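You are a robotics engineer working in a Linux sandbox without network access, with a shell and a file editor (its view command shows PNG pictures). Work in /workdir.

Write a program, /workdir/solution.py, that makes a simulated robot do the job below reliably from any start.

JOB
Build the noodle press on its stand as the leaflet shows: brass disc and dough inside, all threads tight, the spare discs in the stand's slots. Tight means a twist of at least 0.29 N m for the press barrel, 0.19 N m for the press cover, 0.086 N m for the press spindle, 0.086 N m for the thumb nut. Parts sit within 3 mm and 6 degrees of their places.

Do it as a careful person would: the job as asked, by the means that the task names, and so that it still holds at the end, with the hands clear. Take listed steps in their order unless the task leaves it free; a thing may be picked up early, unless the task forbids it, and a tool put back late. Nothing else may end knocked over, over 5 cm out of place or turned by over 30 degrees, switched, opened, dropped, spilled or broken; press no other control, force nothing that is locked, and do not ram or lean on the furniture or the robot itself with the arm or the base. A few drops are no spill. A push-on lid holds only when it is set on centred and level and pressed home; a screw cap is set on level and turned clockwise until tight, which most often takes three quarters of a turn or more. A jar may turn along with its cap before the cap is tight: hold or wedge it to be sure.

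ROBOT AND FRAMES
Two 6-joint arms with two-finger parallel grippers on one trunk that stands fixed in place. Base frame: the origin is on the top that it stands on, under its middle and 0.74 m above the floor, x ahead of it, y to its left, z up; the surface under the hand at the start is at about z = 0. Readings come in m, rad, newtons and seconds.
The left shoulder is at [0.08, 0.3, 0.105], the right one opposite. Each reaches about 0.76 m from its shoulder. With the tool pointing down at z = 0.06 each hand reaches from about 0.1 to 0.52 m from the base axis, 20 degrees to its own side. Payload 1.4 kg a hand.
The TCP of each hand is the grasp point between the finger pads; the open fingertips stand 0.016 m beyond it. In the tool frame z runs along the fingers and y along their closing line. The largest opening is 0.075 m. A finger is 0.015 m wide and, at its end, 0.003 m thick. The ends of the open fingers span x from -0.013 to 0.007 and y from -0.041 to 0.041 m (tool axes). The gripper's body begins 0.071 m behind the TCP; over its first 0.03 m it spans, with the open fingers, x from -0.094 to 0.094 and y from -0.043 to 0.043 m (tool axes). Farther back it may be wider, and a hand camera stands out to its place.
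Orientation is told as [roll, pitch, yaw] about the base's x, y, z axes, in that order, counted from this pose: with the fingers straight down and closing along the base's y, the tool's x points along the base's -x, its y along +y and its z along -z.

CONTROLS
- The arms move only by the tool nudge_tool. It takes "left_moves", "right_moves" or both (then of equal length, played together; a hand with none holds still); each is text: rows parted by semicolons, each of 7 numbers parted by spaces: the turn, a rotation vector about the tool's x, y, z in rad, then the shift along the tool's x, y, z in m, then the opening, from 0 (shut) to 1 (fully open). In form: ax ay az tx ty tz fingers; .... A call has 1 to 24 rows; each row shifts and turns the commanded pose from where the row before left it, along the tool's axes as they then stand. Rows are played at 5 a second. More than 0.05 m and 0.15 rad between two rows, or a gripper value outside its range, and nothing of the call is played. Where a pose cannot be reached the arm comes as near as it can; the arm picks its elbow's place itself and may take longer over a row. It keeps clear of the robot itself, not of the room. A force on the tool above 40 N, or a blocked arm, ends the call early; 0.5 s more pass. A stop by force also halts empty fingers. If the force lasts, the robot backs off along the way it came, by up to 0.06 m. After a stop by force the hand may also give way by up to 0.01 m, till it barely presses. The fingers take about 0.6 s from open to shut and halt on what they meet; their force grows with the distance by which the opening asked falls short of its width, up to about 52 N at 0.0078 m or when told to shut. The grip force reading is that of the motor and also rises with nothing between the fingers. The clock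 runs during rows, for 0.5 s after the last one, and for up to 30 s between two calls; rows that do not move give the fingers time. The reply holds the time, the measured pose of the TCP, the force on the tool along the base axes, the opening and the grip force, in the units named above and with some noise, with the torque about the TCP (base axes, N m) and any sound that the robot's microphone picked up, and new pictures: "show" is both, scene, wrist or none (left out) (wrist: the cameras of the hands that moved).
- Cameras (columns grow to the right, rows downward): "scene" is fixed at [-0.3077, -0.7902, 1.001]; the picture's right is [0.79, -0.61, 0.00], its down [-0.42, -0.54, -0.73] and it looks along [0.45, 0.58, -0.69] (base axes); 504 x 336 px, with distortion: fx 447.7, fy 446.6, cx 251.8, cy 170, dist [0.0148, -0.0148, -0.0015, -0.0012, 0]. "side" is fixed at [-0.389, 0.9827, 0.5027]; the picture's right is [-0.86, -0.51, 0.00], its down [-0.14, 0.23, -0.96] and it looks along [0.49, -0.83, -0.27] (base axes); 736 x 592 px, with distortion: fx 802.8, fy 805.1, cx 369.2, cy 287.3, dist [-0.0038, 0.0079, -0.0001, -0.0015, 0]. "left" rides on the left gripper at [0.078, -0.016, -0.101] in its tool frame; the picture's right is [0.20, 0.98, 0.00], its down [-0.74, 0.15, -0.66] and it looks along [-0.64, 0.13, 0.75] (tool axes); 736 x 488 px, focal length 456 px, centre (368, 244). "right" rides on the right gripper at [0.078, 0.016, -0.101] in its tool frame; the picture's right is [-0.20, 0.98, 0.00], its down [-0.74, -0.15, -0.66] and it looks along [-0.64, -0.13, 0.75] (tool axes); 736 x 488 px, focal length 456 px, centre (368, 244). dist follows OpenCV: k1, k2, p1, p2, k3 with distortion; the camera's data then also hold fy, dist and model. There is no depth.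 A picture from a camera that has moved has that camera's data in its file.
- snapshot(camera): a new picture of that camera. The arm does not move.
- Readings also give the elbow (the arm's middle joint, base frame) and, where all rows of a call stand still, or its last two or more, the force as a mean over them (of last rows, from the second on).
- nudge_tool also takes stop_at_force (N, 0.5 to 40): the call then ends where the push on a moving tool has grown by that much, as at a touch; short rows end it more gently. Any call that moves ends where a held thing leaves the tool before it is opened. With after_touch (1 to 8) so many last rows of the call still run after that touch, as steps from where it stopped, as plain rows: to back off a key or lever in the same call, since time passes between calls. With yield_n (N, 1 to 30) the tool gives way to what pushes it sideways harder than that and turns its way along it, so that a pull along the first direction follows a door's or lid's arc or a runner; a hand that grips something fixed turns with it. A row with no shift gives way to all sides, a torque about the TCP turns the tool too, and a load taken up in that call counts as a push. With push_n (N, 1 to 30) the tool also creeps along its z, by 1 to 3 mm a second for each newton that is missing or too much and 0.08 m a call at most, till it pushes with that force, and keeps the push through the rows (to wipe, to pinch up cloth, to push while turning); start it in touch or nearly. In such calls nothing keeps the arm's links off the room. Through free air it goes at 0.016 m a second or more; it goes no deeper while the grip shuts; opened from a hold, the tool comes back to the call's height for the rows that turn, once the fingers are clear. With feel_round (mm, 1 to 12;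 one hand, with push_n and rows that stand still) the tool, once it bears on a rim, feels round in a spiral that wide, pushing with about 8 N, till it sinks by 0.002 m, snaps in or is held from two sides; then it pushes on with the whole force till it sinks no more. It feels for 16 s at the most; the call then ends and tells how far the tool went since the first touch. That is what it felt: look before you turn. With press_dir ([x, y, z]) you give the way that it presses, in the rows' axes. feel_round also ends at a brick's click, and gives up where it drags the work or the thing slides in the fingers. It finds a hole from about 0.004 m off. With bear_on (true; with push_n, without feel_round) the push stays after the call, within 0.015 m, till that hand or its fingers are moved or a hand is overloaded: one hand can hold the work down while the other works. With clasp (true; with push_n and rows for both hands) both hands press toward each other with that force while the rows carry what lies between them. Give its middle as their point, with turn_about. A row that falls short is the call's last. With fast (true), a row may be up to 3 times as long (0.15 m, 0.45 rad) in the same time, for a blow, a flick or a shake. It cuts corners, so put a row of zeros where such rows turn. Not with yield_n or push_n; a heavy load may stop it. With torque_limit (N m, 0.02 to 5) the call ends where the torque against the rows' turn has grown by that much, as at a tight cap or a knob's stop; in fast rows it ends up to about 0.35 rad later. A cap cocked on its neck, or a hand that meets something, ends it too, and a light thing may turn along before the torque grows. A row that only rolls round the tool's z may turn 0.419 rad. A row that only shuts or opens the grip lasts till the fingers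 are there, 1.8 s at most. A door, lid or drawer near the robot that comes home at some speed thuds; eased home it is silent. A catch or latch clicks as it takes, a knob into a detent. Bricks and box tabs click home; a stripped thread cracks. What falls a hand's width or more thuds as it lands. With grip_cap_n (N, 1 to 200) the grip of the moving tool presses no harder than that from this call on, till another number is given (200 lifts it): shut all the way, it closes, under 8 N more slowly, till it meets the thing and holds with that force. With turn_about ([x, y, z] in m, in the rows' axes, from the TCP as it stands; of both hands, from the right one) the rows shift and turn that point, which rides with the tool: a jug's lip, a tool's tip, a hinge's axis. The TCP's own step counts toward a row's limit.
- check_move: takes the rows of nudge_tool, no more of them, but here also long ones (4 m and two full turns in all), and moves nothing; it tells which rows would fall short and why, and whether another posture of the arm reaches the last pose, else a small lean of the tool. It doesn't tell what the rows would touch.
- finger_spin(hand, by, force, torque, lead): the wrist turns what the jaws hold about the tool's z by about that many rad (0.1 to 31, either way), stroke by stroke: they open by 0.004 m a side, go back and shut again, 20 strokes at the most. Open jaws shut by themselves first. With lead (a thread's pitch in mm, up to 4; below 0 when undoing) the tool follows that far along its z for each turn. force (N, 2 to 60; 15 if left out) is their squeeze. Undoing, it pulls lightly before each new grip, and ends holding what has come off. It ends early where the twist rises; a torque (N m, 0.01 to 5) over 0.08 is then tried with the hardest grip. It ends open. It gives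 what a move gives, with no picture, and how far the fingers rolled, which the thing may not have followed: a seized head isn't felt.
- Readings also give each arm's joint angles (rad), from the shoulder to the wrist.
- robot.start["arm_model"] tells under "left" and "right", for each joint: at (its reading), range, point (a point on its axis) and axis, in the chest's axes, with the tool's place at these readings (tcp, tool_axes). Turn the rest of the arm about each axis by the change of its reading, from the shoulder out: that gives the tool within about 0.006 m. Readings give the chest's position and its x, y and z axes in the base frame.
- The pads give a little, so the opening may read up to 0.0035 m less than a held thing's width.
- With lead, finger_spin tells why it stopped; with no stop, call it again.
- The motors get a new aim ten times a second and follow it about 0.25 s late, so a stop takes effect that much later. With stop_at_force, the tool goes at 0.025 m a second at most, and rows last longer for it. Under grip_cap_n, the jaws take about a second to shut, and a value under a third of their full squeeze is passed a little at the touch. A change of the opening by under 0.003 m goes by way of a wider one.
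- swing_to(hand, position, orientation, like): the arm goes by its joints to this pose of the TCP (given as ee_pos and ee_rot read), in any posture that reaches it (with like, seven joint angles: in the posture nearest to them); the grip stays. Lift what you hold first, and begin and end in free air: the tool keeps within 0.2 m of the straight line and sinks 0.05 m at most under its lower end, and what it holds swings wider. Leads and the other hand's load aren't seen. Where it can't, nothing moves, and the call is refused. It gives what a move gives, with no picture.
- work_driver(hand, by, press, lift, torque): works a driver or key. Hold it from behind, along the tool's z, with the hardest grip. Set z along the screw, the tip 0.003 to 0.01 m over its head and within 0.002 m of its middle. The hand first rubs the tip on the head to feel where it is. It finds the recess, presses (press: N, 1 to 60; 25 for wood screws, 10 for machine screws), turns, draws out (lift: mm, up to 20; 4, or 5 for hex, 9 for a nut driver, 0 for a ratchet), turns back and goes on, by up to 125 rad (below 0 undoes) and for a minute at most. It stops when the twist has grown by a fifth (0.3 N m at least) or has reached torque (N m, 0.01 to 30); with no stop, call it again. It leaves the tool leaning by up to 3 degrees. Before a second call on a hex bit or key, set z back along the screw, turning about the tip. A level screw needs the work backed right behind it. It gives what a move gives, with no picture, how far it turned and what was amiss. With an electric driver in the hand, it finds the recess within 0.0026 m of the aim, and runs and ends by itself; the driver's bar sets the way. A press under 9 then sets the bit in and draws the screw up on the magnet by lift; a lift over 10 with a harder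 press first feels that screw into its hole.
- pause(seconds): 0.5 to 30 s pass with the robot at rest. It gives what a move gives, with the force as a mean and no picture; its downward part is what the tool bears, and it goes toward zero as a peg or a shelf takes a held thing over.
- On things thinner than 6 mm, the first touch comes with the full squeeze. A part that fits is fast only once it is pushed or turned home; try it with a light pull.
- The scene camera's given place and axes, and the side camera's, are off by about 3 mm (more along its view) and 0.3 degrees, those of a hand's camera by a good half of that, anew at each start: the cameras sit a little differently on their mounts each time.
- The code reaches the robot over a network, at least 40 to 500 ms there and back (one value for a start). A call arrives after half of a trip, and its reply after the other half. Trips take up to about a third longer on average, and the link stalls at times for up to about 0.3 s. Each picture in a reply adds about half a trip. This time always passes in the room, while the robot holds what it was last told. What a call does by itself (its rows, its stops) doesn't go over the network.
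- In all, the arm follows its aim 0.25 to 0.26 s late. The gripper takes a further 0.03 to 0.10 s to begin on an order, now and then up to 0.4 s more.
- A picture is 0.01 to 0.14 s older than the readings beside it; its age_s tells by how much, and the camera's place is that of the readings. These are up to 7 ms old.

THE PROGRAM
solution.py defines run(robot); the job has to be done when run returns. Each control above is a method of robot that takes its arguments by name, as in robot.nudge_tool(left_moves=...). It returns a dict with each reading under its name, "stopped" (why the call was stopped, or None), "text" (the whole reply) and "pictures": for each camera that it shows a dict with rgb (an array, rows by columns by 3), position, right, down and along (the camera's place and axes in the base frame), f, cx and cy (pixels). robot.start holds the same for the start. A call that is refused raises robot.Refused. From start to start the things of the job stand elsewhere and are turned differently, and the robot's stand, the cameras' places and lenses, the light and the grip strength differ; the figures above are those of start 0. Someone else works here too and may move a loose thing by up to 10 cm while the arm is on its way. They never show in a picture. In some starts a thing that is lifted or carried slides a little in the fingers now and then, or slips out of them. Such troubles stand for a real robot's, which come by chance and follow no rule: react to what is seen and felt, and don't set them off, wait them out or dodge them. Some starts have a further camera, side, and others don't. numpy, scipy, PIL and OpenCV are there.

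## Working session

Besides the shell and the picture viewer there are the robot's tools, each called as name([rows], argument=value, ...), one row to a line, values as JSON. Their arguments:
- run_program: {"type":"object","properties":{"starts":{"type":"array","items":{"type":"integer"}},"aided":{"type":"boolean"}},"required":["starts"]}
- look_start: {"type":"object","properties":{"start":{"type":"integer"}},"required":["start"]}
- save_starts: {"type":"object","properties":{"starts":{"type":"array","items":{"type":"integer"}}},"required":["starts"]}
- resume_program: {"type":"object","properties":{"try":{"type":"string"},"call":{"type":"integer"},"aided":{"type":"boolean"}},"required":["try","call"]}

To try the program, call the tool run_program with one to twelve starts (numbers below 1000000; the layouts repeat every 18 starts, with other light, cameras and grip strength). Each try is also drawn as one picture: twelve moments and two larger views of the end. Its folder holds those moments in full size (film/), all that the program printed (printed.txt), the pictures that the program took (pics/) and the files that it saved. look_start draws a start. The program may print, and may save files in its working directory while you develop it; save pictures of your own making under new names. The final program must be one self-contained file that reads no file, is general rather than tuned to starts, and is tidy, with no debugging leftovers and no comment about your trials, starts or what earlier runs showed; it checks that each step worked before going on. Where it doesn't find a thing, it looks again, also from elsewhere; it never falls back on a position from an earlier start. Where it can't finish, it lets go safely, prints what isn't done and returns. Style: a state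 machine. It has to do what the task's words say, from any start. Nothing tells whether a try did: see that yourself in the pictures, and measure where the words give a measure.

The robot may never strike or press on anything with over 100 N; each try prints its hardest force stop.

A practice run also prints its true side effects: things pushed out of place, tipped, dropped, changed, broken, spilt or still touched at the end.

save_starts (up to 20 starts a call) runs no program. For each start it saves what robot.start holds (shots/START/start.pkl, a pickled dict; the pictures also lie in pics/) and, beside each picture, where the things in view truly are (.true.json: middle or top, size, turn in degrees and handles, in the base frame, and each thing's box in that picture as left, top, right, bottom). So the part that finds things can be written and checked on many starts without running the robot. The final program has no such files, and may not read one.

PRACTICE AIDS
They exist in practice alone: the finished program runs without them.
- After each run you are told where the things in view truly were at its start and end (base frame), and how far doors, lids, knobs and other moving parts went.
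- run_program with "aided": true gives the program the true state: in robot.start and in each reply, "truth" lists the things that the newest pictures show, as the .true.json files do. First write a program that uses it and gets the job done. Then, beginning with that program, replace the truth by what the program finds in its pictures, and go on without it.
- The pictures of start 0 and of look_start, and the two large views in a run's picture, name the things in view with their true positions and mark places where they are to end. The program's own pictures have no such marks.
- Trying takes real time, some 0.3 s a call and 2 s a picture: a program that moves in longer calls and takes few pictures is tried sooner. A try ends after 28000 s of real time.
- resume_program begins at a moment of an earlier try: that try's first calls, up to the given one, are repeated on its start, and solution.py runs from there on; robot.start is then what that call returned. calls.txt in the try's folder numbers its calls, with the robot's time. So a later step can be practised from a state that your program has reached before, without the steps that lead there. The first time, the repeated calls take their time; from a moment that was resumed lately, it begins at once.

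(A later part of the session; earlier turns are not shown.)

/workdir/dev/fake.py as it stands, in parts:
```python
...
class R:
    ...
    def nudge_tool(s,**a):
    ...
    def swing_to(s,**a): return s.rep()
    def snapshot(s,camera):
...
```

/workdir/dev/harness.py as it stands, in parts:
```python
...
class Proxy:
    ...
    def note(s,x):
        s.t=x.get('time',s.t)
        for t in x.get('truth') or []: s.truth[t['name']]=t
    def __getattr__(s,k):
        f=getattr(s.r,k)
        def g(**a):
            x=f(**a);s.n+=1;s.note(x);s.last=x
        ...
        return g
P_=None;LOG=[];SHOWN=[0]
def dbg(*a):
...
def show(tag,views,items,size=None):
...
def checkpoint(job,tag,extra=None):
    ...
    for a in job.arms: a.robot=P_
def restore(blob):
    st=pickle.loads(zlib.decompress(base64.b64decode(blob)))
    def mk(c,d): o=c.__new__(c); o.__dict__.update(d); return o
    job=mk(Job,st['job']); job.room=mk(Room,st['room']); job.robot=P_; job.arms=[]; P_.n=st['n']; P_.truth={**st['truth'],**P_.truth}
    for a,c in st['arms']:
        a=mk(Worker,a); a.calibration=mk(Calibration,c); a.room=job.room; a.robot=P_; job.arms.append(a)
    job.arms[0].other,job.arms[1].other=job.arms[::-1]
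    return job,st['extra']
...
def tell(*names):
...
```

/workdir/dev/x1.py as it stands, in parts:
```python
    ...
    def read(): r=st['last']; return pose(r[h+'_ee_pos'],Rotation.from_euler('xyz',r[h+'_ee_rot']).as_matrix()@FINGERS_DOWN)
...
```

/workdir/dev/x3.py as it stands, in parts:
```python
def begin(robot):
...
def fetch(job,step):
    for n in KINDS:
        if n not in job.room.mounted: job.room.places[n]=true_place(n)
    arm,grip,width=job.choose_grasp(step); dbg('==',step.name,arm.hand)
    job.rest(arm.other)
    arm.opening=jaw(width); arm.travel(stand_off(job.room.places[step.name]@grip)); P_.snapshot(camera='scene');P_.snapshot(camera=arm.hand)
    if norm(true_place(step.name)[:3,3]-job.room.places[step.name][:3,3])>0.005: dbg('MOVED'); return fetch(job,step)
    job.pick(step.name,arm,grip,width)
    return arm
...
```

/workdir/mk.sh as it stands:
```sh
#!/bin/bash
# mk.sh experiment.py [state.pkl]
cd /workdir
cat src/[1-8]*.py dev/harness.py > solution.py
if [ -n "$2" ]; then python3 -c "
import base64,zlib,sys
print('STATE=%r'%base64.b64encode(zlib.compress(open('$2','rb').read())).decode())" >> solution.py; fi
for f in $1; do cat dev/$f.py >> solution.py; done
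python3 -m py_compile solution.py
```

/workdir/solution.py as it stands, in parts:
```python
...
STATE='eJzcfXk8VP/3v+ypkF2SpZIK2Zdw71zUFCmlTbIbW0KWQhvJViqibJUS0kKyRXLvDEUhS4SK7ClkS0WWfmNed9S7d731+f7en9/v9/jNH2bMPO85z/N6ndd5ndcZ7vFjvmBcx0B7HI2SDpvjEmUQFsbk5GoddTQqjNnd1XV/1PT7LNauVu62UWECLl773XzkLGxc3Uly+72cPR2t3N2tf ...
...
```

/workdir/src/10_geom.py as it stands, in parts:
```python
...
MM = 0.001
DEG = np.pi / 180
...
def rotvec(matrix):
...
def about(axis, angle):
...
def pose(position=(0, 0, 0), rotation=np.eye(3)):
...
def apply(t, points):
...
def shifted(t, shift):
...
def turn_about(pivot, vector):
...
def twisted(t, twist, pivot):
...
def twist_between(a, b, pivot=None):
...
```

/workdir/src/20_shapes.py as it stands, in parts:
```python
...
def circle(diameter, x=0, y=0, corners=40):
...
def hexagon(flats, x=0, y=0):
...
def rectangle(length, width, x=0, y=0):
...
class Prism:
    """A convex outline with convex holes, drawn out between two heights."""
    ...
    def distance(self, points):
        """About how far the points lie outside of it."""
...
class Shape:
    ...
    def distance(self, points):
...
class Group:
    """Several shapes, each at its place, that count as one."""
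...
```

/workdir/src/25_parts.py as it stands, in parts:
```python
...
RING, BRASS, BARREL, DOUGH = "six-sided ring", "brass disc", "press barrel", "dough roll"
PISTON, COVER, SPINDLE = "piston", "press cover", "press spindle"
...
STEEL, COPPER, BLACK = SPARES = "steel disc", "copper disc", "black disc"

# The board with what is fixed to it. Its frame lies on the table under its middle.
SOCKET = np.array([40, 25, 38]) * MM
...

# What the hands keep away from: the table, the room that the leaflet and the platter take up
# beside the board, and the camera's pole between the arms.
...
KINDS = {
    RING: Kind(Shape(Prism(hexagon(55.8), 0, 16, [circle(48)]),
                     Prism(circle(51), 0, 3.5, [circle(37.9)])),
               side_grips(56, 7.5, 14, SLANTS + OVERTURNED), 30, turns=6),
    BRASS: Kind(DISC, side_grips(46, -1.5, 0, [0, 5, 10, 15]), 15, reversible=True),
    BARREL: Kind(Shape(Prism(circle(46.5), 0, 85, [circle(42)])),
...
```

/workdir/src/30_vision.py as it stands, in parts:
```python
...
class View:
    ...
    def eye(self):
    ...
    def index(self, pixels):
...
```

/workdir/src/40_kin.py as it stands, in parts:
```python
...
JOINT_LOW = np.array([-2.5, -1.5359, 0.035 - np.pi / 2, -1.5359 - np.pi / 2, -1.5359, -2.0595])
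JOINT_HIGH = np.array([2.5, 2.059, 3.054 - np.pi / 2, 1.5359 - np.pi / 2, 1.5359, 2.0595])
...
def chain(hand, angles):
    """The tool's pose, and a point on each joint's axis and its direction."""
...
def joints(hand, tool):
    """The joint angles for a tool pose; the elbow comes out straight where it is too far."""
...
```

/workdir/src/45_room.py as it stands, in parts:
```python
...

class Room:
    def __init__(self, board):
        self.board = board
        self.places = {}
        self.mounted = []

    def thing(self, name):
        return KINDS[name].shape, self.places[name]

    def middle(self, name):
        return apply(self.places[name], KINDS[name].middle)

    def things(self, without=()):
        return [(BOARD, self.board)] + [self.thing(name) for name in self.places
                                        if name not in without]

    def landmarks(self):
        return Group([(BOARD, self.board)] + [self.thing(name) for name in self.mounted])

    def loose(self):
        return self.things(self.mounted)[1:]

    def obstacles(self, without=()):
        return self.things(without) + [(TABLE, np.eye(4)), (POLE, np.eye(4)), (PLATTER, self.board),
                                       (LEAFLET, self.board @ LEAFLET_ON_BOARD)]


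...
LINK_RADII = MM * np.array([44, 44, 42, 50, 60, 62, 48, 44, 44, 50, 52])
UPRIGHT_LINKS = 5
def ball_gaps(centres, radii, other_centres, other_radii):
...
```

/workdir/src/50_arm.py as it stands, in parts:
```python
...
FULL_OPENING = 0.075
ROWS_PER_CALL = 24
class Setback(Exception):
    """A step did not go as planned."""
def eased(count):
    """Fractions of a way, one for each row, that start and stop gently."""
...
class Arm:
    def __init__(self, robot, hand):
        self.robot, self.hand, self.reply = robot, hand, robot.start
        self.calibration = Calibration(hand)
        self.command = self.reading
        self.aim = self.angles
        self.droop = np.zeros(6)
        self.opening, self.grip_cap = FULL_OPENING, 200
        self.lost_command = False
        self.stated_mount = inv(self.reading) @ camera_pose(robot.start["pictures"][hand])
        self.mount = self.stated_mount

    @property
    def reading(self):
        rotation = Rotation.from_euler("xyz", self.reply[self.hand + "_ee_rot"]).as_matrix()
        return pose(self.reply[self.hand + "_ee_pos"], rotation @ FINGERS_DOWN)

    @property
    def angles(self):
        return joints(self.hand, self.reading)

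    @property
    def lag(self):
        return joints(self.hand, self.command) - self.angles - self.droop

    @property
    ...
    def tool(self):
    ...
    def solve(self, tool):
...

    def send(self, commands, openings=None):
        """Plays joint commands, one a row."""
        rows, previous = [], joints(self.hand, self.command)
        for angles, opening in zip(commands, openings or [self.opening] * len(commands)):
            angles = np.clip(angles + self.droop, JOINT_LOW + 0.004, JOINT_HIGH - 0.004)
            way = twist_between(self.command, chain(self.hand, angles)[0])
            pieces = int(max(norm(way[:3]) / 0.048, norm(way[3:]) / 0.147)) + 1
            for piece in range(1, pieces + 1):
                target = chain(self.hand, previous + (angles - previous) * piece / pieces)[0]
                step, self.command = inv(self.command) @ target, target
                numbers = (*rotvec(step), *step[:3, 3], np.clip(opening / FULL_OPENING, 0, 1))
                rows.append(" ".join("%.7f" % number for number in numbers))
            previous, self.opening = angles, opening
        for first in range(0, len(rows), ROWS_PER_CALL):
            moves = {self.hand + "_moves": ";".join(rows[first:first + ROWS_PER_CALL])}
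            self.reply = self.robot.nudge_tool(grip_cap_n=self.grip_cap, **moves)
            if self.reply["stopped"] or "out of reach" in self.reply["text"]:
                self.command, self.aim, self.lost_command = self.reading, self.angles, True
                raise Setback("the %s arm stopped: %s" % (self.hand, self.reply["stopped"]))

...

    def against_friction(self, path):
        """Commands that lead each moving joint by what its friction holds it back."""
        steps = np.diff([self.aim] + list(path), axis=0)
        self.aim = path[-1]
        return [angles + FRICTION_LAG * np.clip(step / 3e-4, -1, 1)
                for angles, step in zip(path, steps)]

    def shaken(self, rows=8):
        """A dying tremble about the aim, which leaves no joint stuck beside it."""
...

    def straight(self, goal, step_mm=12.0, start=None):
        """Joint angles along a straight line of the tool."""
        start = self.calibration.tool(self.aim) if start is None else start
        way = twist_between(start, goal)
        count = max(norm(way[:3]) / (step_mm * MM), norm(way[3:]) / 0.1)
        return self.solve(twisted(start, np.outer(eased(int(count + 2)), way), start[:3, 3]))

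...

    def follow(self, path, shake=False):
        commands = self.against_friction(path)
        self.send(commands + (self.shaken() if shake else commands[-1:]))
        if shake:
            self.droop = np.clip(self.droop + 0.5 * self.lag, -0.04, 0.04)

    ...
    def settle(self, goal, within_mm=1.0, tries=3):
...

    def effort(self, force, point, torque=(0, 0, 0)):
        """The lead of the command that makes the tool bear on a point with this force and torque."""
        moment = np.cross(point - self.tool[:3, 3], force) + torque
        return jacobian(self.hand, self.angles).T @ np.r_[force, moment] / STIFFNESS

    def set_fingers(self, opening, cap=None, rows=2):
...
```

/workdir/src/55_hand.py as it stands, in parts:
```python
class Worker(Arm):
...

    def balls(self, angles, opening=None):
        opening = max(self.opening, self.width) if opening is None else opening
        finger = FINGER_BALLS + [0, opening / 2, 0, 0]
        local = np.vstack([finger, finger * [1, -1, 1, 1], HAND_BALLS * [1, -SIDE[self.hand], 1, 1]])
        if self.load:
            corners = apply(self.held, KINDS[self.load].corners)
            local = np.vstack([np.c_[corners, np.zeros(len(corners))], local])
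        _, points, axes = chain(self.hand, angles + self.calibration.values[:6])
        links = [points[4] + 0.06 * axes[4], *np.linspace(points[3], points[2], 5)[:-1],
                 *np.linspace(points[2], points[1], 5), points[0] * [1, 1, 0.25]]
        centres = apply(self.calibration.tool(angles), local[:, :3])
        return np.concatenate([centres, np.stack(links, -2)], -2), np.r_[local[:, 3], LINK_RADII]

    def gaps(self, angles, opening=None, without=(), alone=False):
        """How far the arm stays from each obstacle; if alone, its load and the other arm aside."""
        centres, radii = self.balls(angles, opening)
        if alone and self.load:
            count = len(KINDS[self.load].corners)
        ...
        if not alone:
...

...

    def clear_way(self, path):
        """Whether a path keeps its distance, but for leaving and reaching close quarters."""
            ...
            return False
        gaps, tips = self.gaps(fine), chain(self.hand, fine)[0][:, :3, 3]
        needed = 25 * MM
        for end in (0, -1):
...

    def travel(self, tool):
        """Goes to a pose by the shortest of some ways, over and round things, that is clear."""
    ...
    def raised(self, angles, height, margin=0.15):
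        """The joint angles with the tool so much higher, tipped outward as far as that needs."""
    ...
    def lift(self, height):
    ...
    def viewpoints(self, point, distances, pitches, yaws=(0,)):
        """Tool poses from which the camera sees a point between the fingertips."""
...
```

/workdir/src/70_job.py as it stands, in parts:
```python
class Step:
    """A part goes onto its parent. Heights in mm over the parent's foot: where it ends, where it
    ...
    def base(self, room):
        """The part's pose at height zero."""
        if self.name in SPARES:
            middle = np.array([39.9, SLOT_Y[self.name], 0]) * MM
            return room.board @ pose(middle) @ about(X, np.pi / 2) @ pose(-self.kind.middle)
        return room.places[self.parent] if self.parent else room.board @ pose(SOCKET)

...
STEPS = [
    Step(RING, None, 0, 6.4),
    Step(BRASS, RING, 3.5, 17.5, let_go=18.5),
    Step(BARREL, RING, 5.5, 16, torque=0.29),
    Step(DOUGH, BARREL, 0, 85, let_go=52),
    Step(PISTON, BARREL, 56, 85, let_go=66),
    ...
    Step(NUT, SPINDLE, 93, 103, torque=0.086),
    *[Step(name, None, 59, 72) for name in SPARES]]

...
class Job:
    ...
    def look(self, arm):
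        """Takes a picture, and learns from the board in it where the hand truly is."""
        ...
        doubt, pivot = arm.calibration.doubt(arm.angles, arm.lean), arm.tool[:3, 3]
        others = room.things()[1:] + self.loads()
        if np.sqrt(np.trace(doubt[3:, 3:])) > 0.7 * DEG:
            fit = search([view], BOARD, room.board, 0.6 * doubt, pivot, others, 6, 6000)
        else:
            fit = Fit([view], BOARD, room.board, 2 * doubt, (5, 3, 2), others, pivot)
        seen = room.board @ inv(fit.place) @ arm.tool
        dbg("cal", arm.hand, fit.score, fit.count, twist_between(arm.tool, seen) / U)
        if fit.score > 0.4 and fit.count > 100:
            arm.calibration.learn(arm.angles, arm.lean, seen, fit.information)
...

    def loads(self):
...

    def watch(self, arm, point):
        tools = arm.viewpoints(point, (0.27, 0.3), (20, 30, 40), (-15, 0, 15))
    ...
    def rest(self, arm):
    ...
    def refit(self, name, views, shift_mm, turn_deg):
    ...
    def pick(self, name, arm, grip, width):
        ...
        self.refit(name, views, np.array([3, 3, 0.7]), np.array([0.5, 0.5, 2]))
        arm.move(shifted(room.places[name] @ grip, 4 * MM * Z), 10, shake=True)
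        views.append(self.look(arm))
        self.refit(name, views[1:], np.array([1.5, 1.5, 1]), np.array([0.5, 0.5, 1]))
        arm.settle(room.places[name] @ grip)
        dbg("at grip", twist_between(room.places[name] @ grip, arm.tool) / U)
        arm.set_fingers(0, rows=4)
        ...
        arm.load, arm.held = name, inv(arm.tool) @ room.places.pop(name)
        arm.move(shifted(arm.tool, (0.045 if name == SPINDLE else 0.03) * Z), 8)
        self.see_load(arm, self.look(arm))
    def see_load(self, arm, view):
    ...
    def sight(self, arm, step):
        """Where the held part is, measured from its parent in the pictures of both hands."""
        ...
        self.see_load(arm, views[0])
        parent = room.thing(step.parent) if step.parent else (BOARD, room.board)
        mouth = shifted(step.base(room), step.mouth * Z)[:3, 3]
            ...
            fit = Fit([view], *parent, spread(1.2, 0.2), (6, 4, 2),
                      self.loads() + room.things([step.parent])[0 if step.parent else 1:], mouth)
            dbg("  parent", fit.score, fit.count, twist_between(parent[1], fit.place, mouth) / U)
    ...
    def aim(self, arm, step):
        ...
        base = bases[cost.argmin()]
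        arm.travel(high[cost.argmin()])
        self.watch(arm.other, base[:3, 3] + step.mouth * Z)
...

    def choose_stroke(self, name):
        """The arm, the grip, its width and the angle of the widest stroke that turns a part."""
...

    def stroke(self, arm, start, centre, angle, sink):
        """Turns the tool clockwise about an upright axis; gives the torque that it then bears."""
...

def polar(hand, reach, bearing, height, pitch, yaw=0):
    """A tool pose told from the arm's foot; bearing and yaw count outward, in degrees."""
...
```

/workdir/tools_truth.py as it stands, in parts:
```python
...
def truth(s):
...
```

View /workdir/v/a.png

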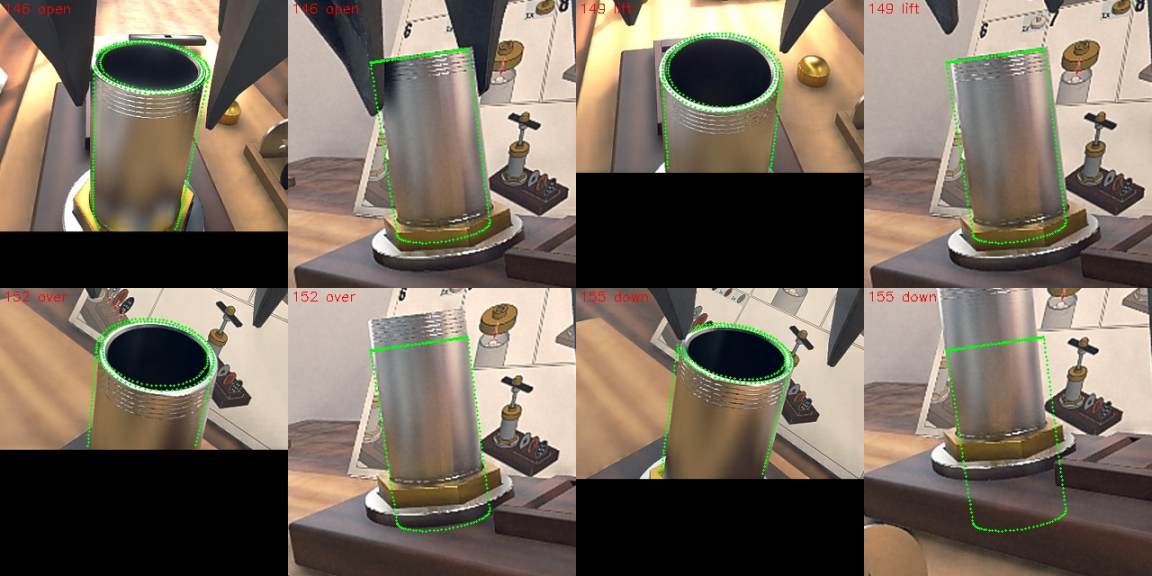

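```bash
cd /workdir && python3 - <<'E'
import re
p='src/25_parts.py'; s=open(p).read()
a=s.index('# The board with what'); b=s.index('# What the hands keep')
s=s[:a]+'''# The board with its rack, the spindle's holder and the handle's rests. Its frame lies on the table
# under its middle. The stand is loose on it; its frame lies on the floor of its socket.
BOARD = Shape(
    Prism(rectangle(259.6, 599.4), 1.5, 11.7, bevel=2, spacing=6),
    Prism(rectangle(53.7, 88.6, -89.8, 0), 12, 23.1, spacing=4),
    Prism(circle(27.6, 85, -255), 12, 40, [circle(12.9, 85, -255, 20)], spacing=4))
SLOT_Y = {STEEL: -67, COPPER: -97, BLACK: -127}
STAND = Shape(
    Prism(rectangle(110.2, 205.5, 0, -45), -24.6, 0, bevel=4.4, spacing=4),
    Prism(circle(76.25), 0, 6.4, [hexagon(57.35)], spacing=3),
    Prism(rectangle(53.7, 88, 0, -97), 0, 10.7,
          [rectangle(41, 7.2, 0, y) for y in SLOT_Y.values()], spacing=4))
STAND_ON_BOARD = pose([0.04, 0.025, 0.038])

'''+s[b:]
s=s.replace("# The board with its rack, the spindle's holder and the handle's rests. Its frame lies on the table\n# under its middle.","# The board with its rack and the spindle's holder. Its frame lies on the table under its middle.\n#")
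open(p,'w').write(s)

p='src/45_room.py'; s=open(p).read()
a=s.index('class Room'); b=s.index('    def obstacles')
s=s[:a]+'''class Room:
    def __init__(self, board):
        self.board, self.stand = board, board @ STAND_ON_BOARD
        self.places = {}
        self.mounted = []

    def thing(self, name):
        return KINDS[name].shape, self.places[name]

    def middle(self, name):
        return apply(self.places[name], KINDS[name].middle)

    def landmarks(self):
        return [(BOARD, self.board), (STAND, self.stand)]

    def parts(self, without=()):
        return [self.thing(name) for name in self.places if name not in without]

    def things(self, without=()):
        return self.landmarks() + self.parts(without)

'''+s[b:]
open(p,'w').write(s)

p='src/50_arm.py'; s=open(p).read()
s=s.replace("        self.droop = np.zeros(6)\n","").replace("        self.lost_command = False\n","").replace(" - self.droop","")
a=s.index('    def send'); b=s.index('    def against_friction')
s=s[:a]+'''    def send(self, commands, openings=None, fast=False, **stops):
        """Plays joint commands, one a row. Tells whether one of the given stops cut that short."""
        rows, previous = [], joints(self.hand, self.command)
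        longest = np.array([0.048, 0.147]) * (3 if fast else 1)
        for angles, opening in zip(commands, openings or [self.opening] * len(commands)):
            angles = np.clip(angles, JOINT_LOW + 0.004, JOINT_HIGH - 0.004)
            way = twist_between(self.command, chain(self.hand, angles)[0])
            pieces = int((norm(way.reshape(2, 3), axis=1) / longest).max()) + 1
            for target in chain(self.hand, np.linspace(previous, angles, pieces + 1)[1:])[0]:
                step, self.command = inv(self.command) @ target, target
                numbers = (*rotvec(step), *step[:3, 3], np.clip(opening / FULL_OPENING, 0, 1))
                rows.append(" ".join("%.7f" % number for number in numbers))
            previous, self.opening = angles, opening
        for first in range(0, len(rows), ROWS_PER_CALL):
            moves = {self.hand + "_moves": ";".join(rows[first:first + ROWS_PER_CALL])}
            self.reply = self.robot.nudge_tool(grip_cap_n=self.grip_cap, fast=fast, **stops, **moves)
            why = self.reply["stopped"]
            if why:
                self.command, self.aim = self.reading, self.angles
                if stops and "left the tool" not in why:
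                    return True
                raise Setback(why)
            if "out of reach" in self.reply["text"]:
                self.regain_command()
                raise Setback("the %s arm fell short" % self.hand)
        return False

    def regain_command(self):
        """Sets the commanded pose to the present one, where it is only roughly known."""
        self.command, self.aim = self.reading, self.angles
        self.reply = self.robot.swing_to(hand=self.hand, position=self.reply[self.hand + "_ee_pos"],
                                         orientation=self.reply[self.hand + "_ee_rot"])

'''+s[b:]
a=s.index('    def follow'); b=s.index('    def effort')
s=s[:a]+'''    def follow(self, path):
        commands = self.against_friction(path)
        self.send(commands + commands[-1:])

    def move(self, *goals, step_mm=10.0):
        starts = (self.aimed, *goals)
        self.follow(np.vstack([self.straight(a, b, step_mm) for a, b in zip(starts, goals)]))

'''+s[b:]
s=s.replace('''    def straight(self, goal, step_mm=12.0, start=None):
        """Joint angles along a straight line of the tool."""
        start = self.calibration.tool(self.aim) if start is None else start
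''','''    def straight(self, start, goal, step_mm):
        """Joint angles along a straight line of the tool."""
''')
s=s.replace('''    @property
    def width(self)''','''    @property
    def aimed(self):
        return self.calibration.tool(self.aim)

    @property
    def width(self)''')
open(p,'w').write(s)

p='src/55_hand.py'; s=open(p).read()
a=s.index('    def gaps'); b=s.index('    def clear_way')
s=s[:a]+'''    def gaps(self, angles, opening=None, without=(), beside=(), loaded=False):
        """How far the arm stays from each obstacle, from itself, and from the other arm at each
        of the joint angles in beside."""
        centres, radii = self.balls(angles, opening, loaded)
        free, free_radii = centres[..., :-UPRIGHT_LINKS, :], radii[:-UPRIGHT_LINKS]
        gaps = [(shape.distance(apply(inv(place), free)) - free_radii).min(-1)
                for shape, place in self.room.obstacles(without)]
        gaps.append(ball_gaps(centres[..., :-len(LINK_RADII), :], radii[:-len(LINK_RADII)],
                              centres[..., -UPRIGHT_LINKS:, :], radii[-UPRIGHT_LINKS:]))
        gaps += [ball_gaps(free, free_radii, *self.other.balls(posture, loaded=True)) - 12 * MM
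                 for posture in beside]
        return np.stack(gaps, -1)

    def dislike(self, tools, opening=None, without=(), beside=()):
        """A cost for each tool pose: for joints near their ends and for things near the arm."""
        angles = self.calibration.angles(tools)
        margin = self.calibration.margin(angles)
        cost, able = np.full(margin.shape, np.inf), margin > 0.05
        if able.any():
            gaps = self.gaps(angles[able], opening, without, beside)
            crowding = np.where(gaps > 0, 2 * np.exp(-np.abs(gaps) / (4 * MM)), np.inf).sum(-1)
            cost[able] = (crowding + 3 * np.exp(-margin[able] / 0.08)
                          + 0.15 * norm(angles[able][:, 4:], axis=-1))
        return cost

'''+s[b:]
s=s.replace("def balls(self, angles, opening=None):","def balls(self, angles, opening=None, loaded=False):").replace("        if self.load:\n            corners","        if loaded and self.load:\n            corners")
s=s.replace("        gaps, tips = self.gaps(fine), chain(self.hand, fine)[0][:, :3, 3]","        gaps = self.gaps(fine, beside=[self.other.aim], loaded=True)\n        tips = chain(self.hand, fine)[0][:, :3, 3]")
open(p,'w').write(s)

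p='src/70_job.py'; s=open(p).read()
s=s.replace('''            middle = np.array([39.9, SLOT_Y[self.name], 0]) * MM
            return room.board @ pose(middle) @ about(X, np.pi / 2) @ pose(-self.kind.middle)
        return room.places[self.parent] if self.parent else room.board @ pose(SOCKET)''','''            return (room.stand @ pose(SLOT_Y[self.name] * MM * Y) @ about(X, np.pi / 2)
                    @ pose(-self.kind.middle))
        return room.places[self.parent] if self.parent else room.stand''')
s=s.replace("Step(name, None, 59, 72)","Step(name, None, 21, 34)").replace("Step(BARREL, RING, 5.5, 16,","Step(BARREL, RING, 5.3, 16, let_go=10.3,")
s=s.replace('''        others = room.things()[1:] + self.loads()
''','''        others, landmarks = room.parts() + self.loads(), Group(room.landmarks())
''').replace("[view], BOARD, room.board,","[view], landmarks, np.eye(4),").replace("seen = room.board @ inv(fit.place) @ arm.tool","seen = inv(fit.place) @ arm.tool").replace("fit.count > 100","fit.count > 60")
a=s.index('    def watch'); b=s.index('    def rest')
s=s[:a]+'''    def watch(self, arm, point, beside):
        distances = np.array([0.26, 0.29, 0.33, 0.38])
        tools = arm.viewpoints(point, distances, (15, 25, 35), (-30, -15, 0, 15, 30))
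        arm.opening = FULL_OPENING
        cost = arm.dislike(tools, beside=beside) + np.repeat(8 * distances, 15)
        dbg("watch", cost.min(), cost.argmin())
        arm.travel(tools[cost.argmin()]) if np.isfinite(cost.min()) else self.rest(arm)

'''+s[b:]
s=s.replace('''        arm.move(shifted(room.places[name] @ grip, 4 * MM * Z), 10, shake=True)''','''        arm.move(shifted(room.places[name] @ grip, 15 * MM * Z), room.places[name] @ grip)''')
s=s.replace('''        arm.settle(room.places[name] @ grip)
''','''        dbg("first at grip", twist_between(room.places[name] @ grip, arm.tool) / U)
        if norm(twist_between(room.places[name] @ grip, arm.tool)[:3]) > 1.5 * MM:
            goal = room.places[name] @ grip @ inv(arm.tool) @ arm.aimed
            arm.move(shifted(goal, 8 * MM * Z), goal, step_mm=5)
''')
s=s.replace("arm.move(shifted(arm.tool, (0.045 if name == SPINDLE else 0.03) * Z), 8)","arm.lift(0.045 if name == SPINDLE else 0.03)")
s=s.replace("else (BOARD, room.board)","else (STAND, room.stand)").replace("self.loads() + room.things([step.parent])[0 if step.parent else 1:], mouth)","self.loads() + [t for t in room.things() if t[1] is not parent[1]], mouth)")
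a=s.index('        arm.travel(high[cost'); b=s.index('    def choose_stroke')
s=s[:a]+'''        self.watch(arm.other, base[:3, 3] + step.mouth * Z, [arm.aim, *arm.solve(np.array([low, high])[:, cost.argmin()])])
        arm.travel(high[cost.argmin()])
        self.see_load(arm, self.look(arm))
        wanted = shifted(base, (step.mouth + 4 * MM) * Z)
        held = inv(arm.aimed) @ arm.tool @ arm.held
        for _ in range(3):
            arm.move(shifted(wanted @ inv(held), 10 * MM * Z), wanted @ inv(held), step_mm=4)
            seen = self.sight(arm, step)
            held = inv(arm.aimed) @ seen
            if norm((seen - wanted)[:2, 3]) < 0.7 * MM:
                break
        return base, held

    def insert(self, arm, step, base, held):
        actual = inv(arm.tool) @ arm.aimed @ held
        def report(tag):
            p = arm.tool @ actual
            dbg(tag, (p - base)[:3, 3] / MM, p[:2, 2] / DEG, "lag", arm.lag * 1e3)
        bottom = max(step.let_go - 3 * MM, step.mouth - 9 * MM)
        arm.move(shifted(base, bottom * Z) @ inv(held), step_mm=2)
        report("down %.1f" % (bottom / MM))
        if step.name != BRASS:
            arm.send(arm.shaken())
            report("shaken")
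        if bottom > step.let_go - 2.9 * MM and (arm.tool @ actual - base)[2, 3] < bottom + 4 * MM:
            arm.move(shifted(base, (step.let_go - 3 * MM) * Z) @ inv(held), step_mm=3)
            report("down %.1f" % (step.let_go / MM - 3))
            arm.send(arm.shaken())
            report("shaken")

    def release(self, arm, step, base):
        arm.move(arm.tool)
        arm.set_fingers(min(arm.width + 10 * MM, FULL_OPENING), rows=3)
        arm.load = None
        self.room.places[step.name] = shifted(base, (step.let_go if step.torque else step.seat) * Z)
        self.room.mounted.append(step.name)
        arm.lift(0.035)
        views = [self.look(arm), self.look(arm.other)]
        self.refit(step.name, views, np.array([1, 1, 3]), 1)

'''+s[b:]
a=s.index('    def stroke'); b=s.index('def polar')
s=s[:a]+'''    def stroke(self, arm, start, centre, angle, sink, **stops):
        """Turns the tool clockwise about an upright axis."""
        twist = np.r_[-sink * Z, -angle * Z]
        path = arm.solve(twisted(start, np.outer(eased(int(angle / 0.14 + 2.5)), twist), centre))
        return arm.send(arm.against_friction(path), **stops)


'''+s[b:]
open(p,'w').write(s)
p='dev/harness.py'; s=open(p).read()
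s=s.replace("""        for t in x.get('truth') or []: s.truth[t['name']]=t
""","""        for t in x.get('truth') or []:
            o=s.truth.get(t['name']); s.truth[t['name']]=t
            if o and t['name'] not in BUSY and 'pakoda' not in t['name'] and norm(np.subtract(o['centre'],t['centre']))>0.0035: dbg('  !! MOVED',t['name'],o['centre'],t['centre'],t['yaw'],t['tilt'])
""").replace("P_=None;","P_=None;BUSY=set();")
s=s.replace("job.room=mk(Room,st['room']);","job.room=mk(Room,{'stand':st['room']['board']@STAND_ON_BOARD,**st['room']});")
open(p,'w').write(s)
E
cat > dev/x4.py <<'E'
def screw(job,step,arm,base,held,squeeze,strokes=14,test=False):
    name=step.name; c=base[:3,3]; room=job.room
    def rep(tag):
        P_.snapshot(camera='scene');P_.snapshot(camera=arm.hand); t=P_.truth[name]; dbg(tag,'T',arm.reply[arm.hand+'_torque'],'F',arm.reply[arm.hand+'_wrist_force'],'j6 %.0f'%(arm.lag[5]*1e3),'w',arm.width/MM,arm.reply[arm.hand+'_grasp_force'],'yaw',t['yaw'],np.array(t['foot_top_z'])*1e3,t['tilt'],[P_.truth[n]['yaw'] for n in ('press stand',step.parent)])
    job.release(arm,step,base); rep('released'); c=room.places[name][:3,3]
    a2,grip,width,ang=job.choose_stroke(name)
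    if a2 is not arm: job.rest(arm)
    arm=a2; pl=pose(c); arm.opening=width+10*MM
    job.watch(arm.other,c,[arm.aim,*arm.solve(turn_about(c,np.outer(np.linspace(0,-ang,7),Z))@pl@grip),arm.raised(arm.solve(pl@grip),0.035)])
    arm.travel(arm.calibration.tool(arm.raised(arm.solve(pl@grip),0.035))); arm.move(pl@grip)
    for i in range(strokes):
        arm.set_fingers(0,squeeze,rows=2); rep('shut')
        stop=job.stroke(arm,pl@grip,c,ang,1.5*MM,torque_limit=0.12); rep('stroke')
        if stop: break
        pl=pose([c[0],c[1],P_.truth[name]['foot_top_z'][0]]); room.places[name]=pl
        arm.set_fingers(width+10*MM,rows=1)
        arm.send(arm.against_friction(arm.solve(twisted(pl@grip,np.outer(1-eased(int(ang/.28+2.5)),np.r_[0,0,0,-ang*Z]),c))),fast=True)
    checkpoint(job,'snug',(STEPS.index(step),arm.hand,base,held))
    if test:
        arm.set_fingers(0,45,rows=2); q=arm.angles; t0=arm.tool
        for k in range(1,test):
            arm.aim=arm.solve(turn_about(c,-k*1.5*DEG*Z)@t0); arm.send([arm.aim+arm.effort(-(10 if k<12 else 25)*Z,c)]*2); rep('more %.1f'%(k*1.5))
    return arm
def main(robot):
    job,(i,hand,base,held)=restore(STATE); arm=job.arms[hand=='right']
    screw(job,STEPS[i],arm,base,held,9,test=22)
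E
./mk.sh "x3 x4" runs/011_start1/state_140.pkl
```

```text
(no output)
```

resume_program(try="011_start1", call=140, aided=true)

```text
start 1: the program ran to its end; ended at 366 s after 136 calls; force stops 0; side effects: wj sev barrel is still touched; picture: runs/016_start1/film.png
truly, at the start (base frame, m): six-sided ring middle [0.268, 0.303, 0.02], turned -175.0 degrees; brass disc middle [0.35, 0.215, 0.021], turned -90.0 degrees; steel disc middle [0.251, 0.02, 0.035], turned -180.0 degrees; copper disc middle [0.251, 0.08, 0.035], turned 180.0 degrees; black disc middle [0.251, 0.05, 0.035], turned 180.0 degrees; dough roll middle [0.422, 0.393, 0.028], turned -56.0 degrees; piston middle [0.154, 0.2, 0.012], turned -20.0 degrees; cross handle middle [0.295, -0.205, 0.025], turned 0.0 degrees; press barrel middle [0.287, 0.378, 0.043], turned -86.0 degrees; press cover middle [0.153, -0.073, 0.013], turned 166.0 degrees; press spindle middle [0.425, -0.205, 0.064], turned -90.0 degrees; thumb nut middle [0.273, -0.043, 0.022], turned 153.0 degrees; egg pakoda middle [0.368, 0.521, 0.025], turned 160.0 degrees; egg pakoda middle [0.444, 0.521, 0.025], turned -60.0 degrees; bamboo parts board middle [0.34, 0.05, 0.02], turned -90.0 degrees; red chutney pot middle [0.528, 0.521, 0.026], turned -90.0 degrees
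truly, at the end (base frame, m): six-sided ring middle [0.38, 0.075, 0.046], turned 85.0 degrees; steel disc middle [0.251, 0.02, 0.035], turned 180.0 degrees; copper disc middle [0.251, 0.08, 0.035], turned 180.0 degrees; black disc middle [0.251, 0.05, 0.035], turned 180.0 degrees; dough roll middle [0.422, 0.393, 0.028], turned -56.0 degrees; piston middle [0.154, 0.2, 0.012], turned -20.0 degrees; cross handle middle [0.295, -0.205, 0.025], turned 0.0 degrees; press barrel middle [0.38, 0.075, 0.085], turned 26.0 degrees; press cover middle [0.153, -0.073, 0.013], turned 166.0 degrees; press spindle middle [0.425, -0.205, 0.064], turned -90.0 degrees; thumb nut middle [0.273, -0.043, 0.022], turned 153.0 degrees; press stand middle [0.38, 0.03, 0.031], turned -91.0 degrees; bamboo parts board middle [0.34, 0.05, 0.02], turned -90.0 degrees; noodle press leaflet middle [0.59, 0.072, 0.133], turned -89.0 degrees
 276   366 more 31.5 T [0.1, -0.26, 0.69] F [0.2, -2.0, 22.3] j6 -73 w 46.70 47.00 yaw 26.00 [ 43. 128.] 0 [-91.0, 85.0]
 276   366 real 372.23 cpu 2.94
```

```bash
cd /workdir; d=$(ls -d runs/* | tail -1); grep -v " cal " $d/log.txt | cut -c1-220
```

```text
 145   237 refit press barrel 0.52 462 [ 0.51  0.35  0.46 -0.21 -0.87 -0.04] [380.11  76.14  49.02]
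 147   237 released T [0.0, -0.05, 0.0] F [-3.1, 2.1, -2.1] j6 -2 w 55.10 0.10 yaw -135.00 [ 48. 133.] 0 [-90.0, 90.0]
 147   237 stroke 2.86 left pitch 30.00 130.00
 147   237 watch 3.06 57
 153   246 shut T [-0.1, -0.04, 0.02] F [-1.8, 1.1, 0.8] j6 1 w 45.20 5.80 yaw -135.00 [ 48. 133.] 0 [-90.0, 90.0]
 156   254 stroke T [-0.04, -0.12, 0.05] F [-4.6, -0.2, -2.7] j6 -16 w 45.20 10.70 yaw 95.00 [ 47. 133.] 1 [-90.0, 86.0]
 161   260 shut T [-0.04, -0.08, -0.01] F [-2.8, 3.3, 0.6] j6 7 w 46.70 11.70 yaw 96.00 [ 47. 133.] 0 [-90.0, 87.0]
 164   266 stroke T [0.05, -0.12, 0.09] F [-5.3, -0.6, 0.6] j6 -13 w 46.70 11.30 yaw -33.00 [ 47. 132.] 1 [-90.0, 86.0]
 169   272 shut T [-0.08, -0.01, 0.01] F [-1.9, 3.2, -0.3] j6 1 w 47.10 8.20 yaw -33.00 [ 47. 132.] 0 [-90.0, 86.0]
 172   279 stroke T [0.07, -0.12, 0.07] F [-4.5, 1.1, 0.4] j6 -15 w 46.70 6.80 yaw -163.00 [ 46. 131.] 0 [-90.0, 86.0]
 177   284 shut T [-0.08, -0.05, 0.0] F [-2.4, 2.8, -0.5] j6 2 w 46.00 9.90 yaw -163.00 [ 46. 131.] 0 [-90.0, 86.0]
 180   291 stroke T [0.01, -0.04, 0.05] F [-0.9, 0.2, 0.4] j6 -13 w 45.60 10.00 yaw 67.00 [ 45. 131.] 1 [-90.0, 86.0]
 185   297 shut T [-0.07, 0.02, -0.03] F [1.0, -1.1, -0.1] j6 3 w 46.70 10.80 yaw 68.00 [ 45. 130.] 0 [-90.0, 87.0]
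 188   304 stroke T [0.07, -0.09, 0.1] F [-3.3, 1.4, 0.7] j6 -14 w 46.40 9.70 yaw -61.00 [ 44. 130.] 0 [-90.0, 86.0]
 193   310 shut T [-0.09, -0.03, -0.01] F [-1.8, 2.9, 1.1] j6 4 w 46.70 8.20 yaw -61.00 [ 44. 130.] 0 [-90.0, 86.0]
 196   318 stroke T [0.11, -0.2, 0.08] F [-6.8, 2.6, 0.0] j6 -16 w 46.70 7.40 yaw 170.00 [ 44. 129.] 0 [-90.0, 86.0]
 201   323 shut T [-0.14, 0.03, -0.01] F [-1.8, 2.8, -0.3] j6 -2 w 46.40 7.60 yaw 170.00 [ 44. 129.] 0 [-90.0, 87.0]
 204   330 stroke T [0.0, -0.1, 0.08] F [-4.8, 0.7, 0.2] j6 -24 w 46.00 7.30 yaw 40.00 [ 43. 129.] 1 [-90.0, 86.0]
 209   336 shut T [-0.05, -0.04, -0.01] F [-2.3, 2.4, 0.0] j6 -1 w 46.40 10.60 yaw 40.00 [ 43. 128.] 0 [-90.0, 86.0]
 210   338   !! stopped in row 3 (left hand): the torque grew by the amount asked; the commanded pose is now the measured one
 212   338 stroke T [0.0, 0.01, -0.05] F [-2.7, 3.2, 0.3] j6 0 w 45.60 8.40 yaw 40.00 [ 43. 128.] 0 [-90.0, 90.0]
 212   338 CHECKPOINT snug
 216   340 more 1.5 T [0.2, -0.01, 0.1] F [-1.6, 1.1, 7.4] j6 -21 w 45.20 41.30 yaw 40.00 [ 43. 128.] 0 [-90.0, 90.0]
 219   341 more 3.0 T [-0.15, -0.01, 0.23] F [2.1, -1.9, 11.2] j6 -41 w 45.20 41.30 yaw 39.00 [ 43. 128.] 0 [-90.0, 89.0]
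 222   343 more 4.5 T [-0.27, -0.23, 0.29] F [0.4, -1.0, 10.8] j6 -46 w 45.20 41.10 yaw 38.00 [ 43. 128.] 0 [-90.0, 89.0]
 225   344 more 6.0 T [-0.17, -0.2, 0.19] F [-1.2, -0.2, 10.2] j6 -38 w 45.20 40.90 yaw 36.00 [ 43. 128.] 0 [-90.0, 87.0]
 228   345 more 7.5 T [-0.07, -0.1, 0.24] F [1.3, -2.3, 11.4] j6 -45 w 45.20 40.90 yaw 35.00 [ 43. 128.] 0 [-90.0, 86.0]
 231   346 more 9.0 T [-0.22, -0.3, 0.37] F [-0.5, -0.8, 10.0] j6 -57 w 45.20 41.00 yaw 34.00 [ 43. 128.] 0 [-90.0, 86.0]
 234   348 more 10.5 T [-0.1, -0.12, 0.43] F [-0.5, -1.1, 10.9] j6 -54 w 45.20 40.70 yaw 32.00 [ 43. 128.] 0 [-90.0, 86.0]
 237   349 more 12.0 T [0.11, -0.05, 0.53] F [0.5, -3.0, 11.0] j6 -64 w 45.20 41.40 yaw 31.00 [ 43. 128.] 0 [-90.0, 86.0]
 240   350 more 13.5 T [0.0, -0.32, 0.68] F [-0.1, -1.5, 10.3] j6 -73 w 45.20 41.50 yaw 30.00 [ 43. 128.] 0 [-90.0, 86.0]
 243   351 more 15.0 T [0.19, -0.08, 0.77] F [0.7, -3.4, 11.4] j6 -80 w 45.20 40.50 yaw 29.00 [ 43. 128.] 0 [-90.0, 86.0]
 246   353 more 16.5 T [0.26, -0.1, 0.85] F [-0.2, -3.2, 10.8] j6 -84 w 45.20 40.90 yaw 28.00 [ 43. 128.] 0 [-90.0, 86.0]
 249   354 more 18.0 T [0.14, -0.29, 0.86] F [-1.2, -1.6, 24.9] j6 -78 w 45.60 41.90 yaw 28.00 [ 43. 128.] 0 [-91.0, 86.0]
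 252   356 more 19.5 T [0.24, -0.22, 0.93] F [-1.2, -1.9, 23.2] j6 -88 w 46.00 43.00 yaw 27.00 [ 43. 128.] 0 [-91.0, 86.0]
 255   357 more 21.0 T [0.19, -0.23, 0.84] F [-2.0, -0.3, 22.4] j6 -78 w 46.00 44.30 yaw 27.00 [ 43. 128.] 0 [-91.0, 86.0]
 258   358 more 22.5 T [0.06, -0.23, 0.79] F [-1.0, -1.3, 23.4] j6 -77 w 46.40 45.50 yaw 27.00 [ 43. 128.] 0 [-91.0, 86.0]
 261   359 more 24.0 T [0.03, -0.26, 0.76] F [0.2, -1.2, 22.5] j6 -71 w 46.40 46.10 yaw 27.00 [ 43. 128.] 0 [-91.0, 86.0]
 264   361 more 25.5 T [0.18, -0.22, 0.81] F [0.4, -3.4, 22.9] j6 -75 w 46.40 46.70 yaw 27.00 [ 43. 128.] 0 [-91.0, 86.0]
 267   362 more 27.0 T [0.14, -0.38, 0.83] F [-1.9, -2.5, 23.1] j6 -80 w 46.40 46.90 yaw 27.00 [ 43. 128.] 0 [-91.0, 86.0]
 270   363 more 28.5 T [0.14, -0.4, 0.92] F [-1.6, -1.1, 22.1] j6 -92 w 46.40 46.70 yaw 26.00 [ 43. 128.] 0 [-91.0, 85.0]
 273   364 more 30.0 T [0.05, -0.33, 0.77] F [-0.8, -0.9, 21.5] j6 -86 w 46.70 47.60 yaw 26.00 [ 43. 128.] 0 [-91.0, 85.0]
 276   366 more 31.5 T [0.1, -0.26, 0.69] F [0.2, -2.0, 22.3] j6 -73 w 46.70 47.00 yaw 26.00 [ 43. 128.] 0 [-91.0, 85.0]
 276   366 real 372.23 cpu 2.94
```

```bash
cd /workdir && cat > dev/x4.py <<'E'
def screw(job,step,arm,base,held,squeeze,target,strokes=40):
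    name=step.name; c=base[:3,3]; room=job.room
    def rep(tag):
        t=P_.truth[name]; dbg(tag,'T',arm.reply[arm.hand+'_torque'][2],'Fz',arm.reply[arm.hand+'_wrist_force'][2],'j6 %.0f'%(arm.lag[5]*1e3),'w',arm.width/MM,arm.reply[arm.hand+'_grasp_force'],'yaw',t['yaw'],np.array(t['foot_top_z'])*1e3,t['tilt'],[P_.truth[n]['yaw'] for n in ('press stand',step.parent)])
    job.release(arm,step,base); rep('released'); c=room.places[name][:3,3].copy(); c[2]=P_.truth[name]['foot_top_z'][0]; room.places[name]=pose(c)
    a2,grip,width,ang=job.choose_stroke(name)
    if a2 is not arm: job.rest(arm)
    arm=a2; pl=pose(c); arm.opening=width+10*MM
    job.watch(arm.other,c,[arm.aim,*arm.solve(turn_about(c,np.outer(np.linspace(0,-ang,7),Z))@pl@grip),arm.raised(arm.solve(pl@grip),0.04)])
    arm.travel(arm.calibration.tool(arm.raised(arm.solve(pl@grip),0.04))); arm.move(pl@grip)
    show('screw',[a.look() for a in job.arms],[room.thing(name)])
    for i in range(strokes):
        arm.set_fingers(0,squeeze,rows=1)
        stop=job.stroke(arm,pl@grip,c,ang,1.5*MM,torque_limit=0.1); rep('stroke')
        if stop:
            checkpoint(job,'snug',(STEPS.index(step),arm.hand,base,held))
        pl=pose([c[0],c[1],P_.truth[name]['foot_top_z'][0]]); room.places[name]=pl
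        arm.set_fingers(width+10*MM,rows=1)
        done=-twist_between(pl@grip,arm.aimed)[5]
        arm.send(arm.against_friction(arm.solve(twisted(pl@grip,np.outer(1-eased(int(abs(done)/.28+2.5)),np.r_[0,0,0,-done*Z]),c))),fast=True)
        if stop:
            arm.set_fingers(0,45,rows=1); t0=arm.tool; tight=False
            for k in range(1,16):
                arm.aim=arm.solve(turn_about(c,-k*2*DEG*Z)@t0); arm.send([arm.aim+arm.effort(-(8 if step.torque>0.1 else 1)*Z,c)]); rep('more %.1f'%(k*2))
                tq=arm.reply[arm.hand+'_torque'][2]; tight|=tq>step.torque+0.1
                if tq>target: break
            arm.move(arm.tool); arm.set_fingers(width+10*MM,rows=1)
            if tight: break
            arm.move(pl@grip)
    arm.lift(0.04)
    room.places[name]=pl@about(Z,P_.truth[name]['yaw']*DEG)
    job.refit(name,[job.look(a) for a in job.arms],np.array([1,1,1]),1); tell(name,step.parent)
def steps(job,first):
    for i,step in list(enumerate(STEPS))[first:]:
        BUSY.clear(); arm=fetch(job,step)
        base,held=job.aim(arm,step); checkpoint(job,'aimed',(i,arm.hand,base,held))
        job.insert(arm,step,base,held); tell(step.name)
        if step.torque: screw(job,step,arm,base,held,{BARREL:14,COVER:12}.get(step.name,22),{BARREL:.6,COVER:.55}.get(step.name,.3))
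        else: job.release(arm,step,base); tell(step.name)
        checkpoint(job,'done',(i+1,))
        if abs(P_.truth[step.name]['centre'][0]-base[0,3])>0.01: dbg('LOST'); return
def main(robot):
    if 'STATE' in globals(): job,e=restore(STATE); steps(job,e[0])
    else: steps(begin(robot),0)
E
sed -i 's/    job.pick(step.name,arm,grip,width)/    BUSY.add(step.name); job.pick(step.name,arm,grip,width)/; s/P_.snapshot(camera=.scene.);P_.snapshot(camera=arm.hand)/P_.snapshot(camera=arm.hand)/' dev/x3.py
./mk.sh "x3 x4" && echo ok
```

```text
ok
```

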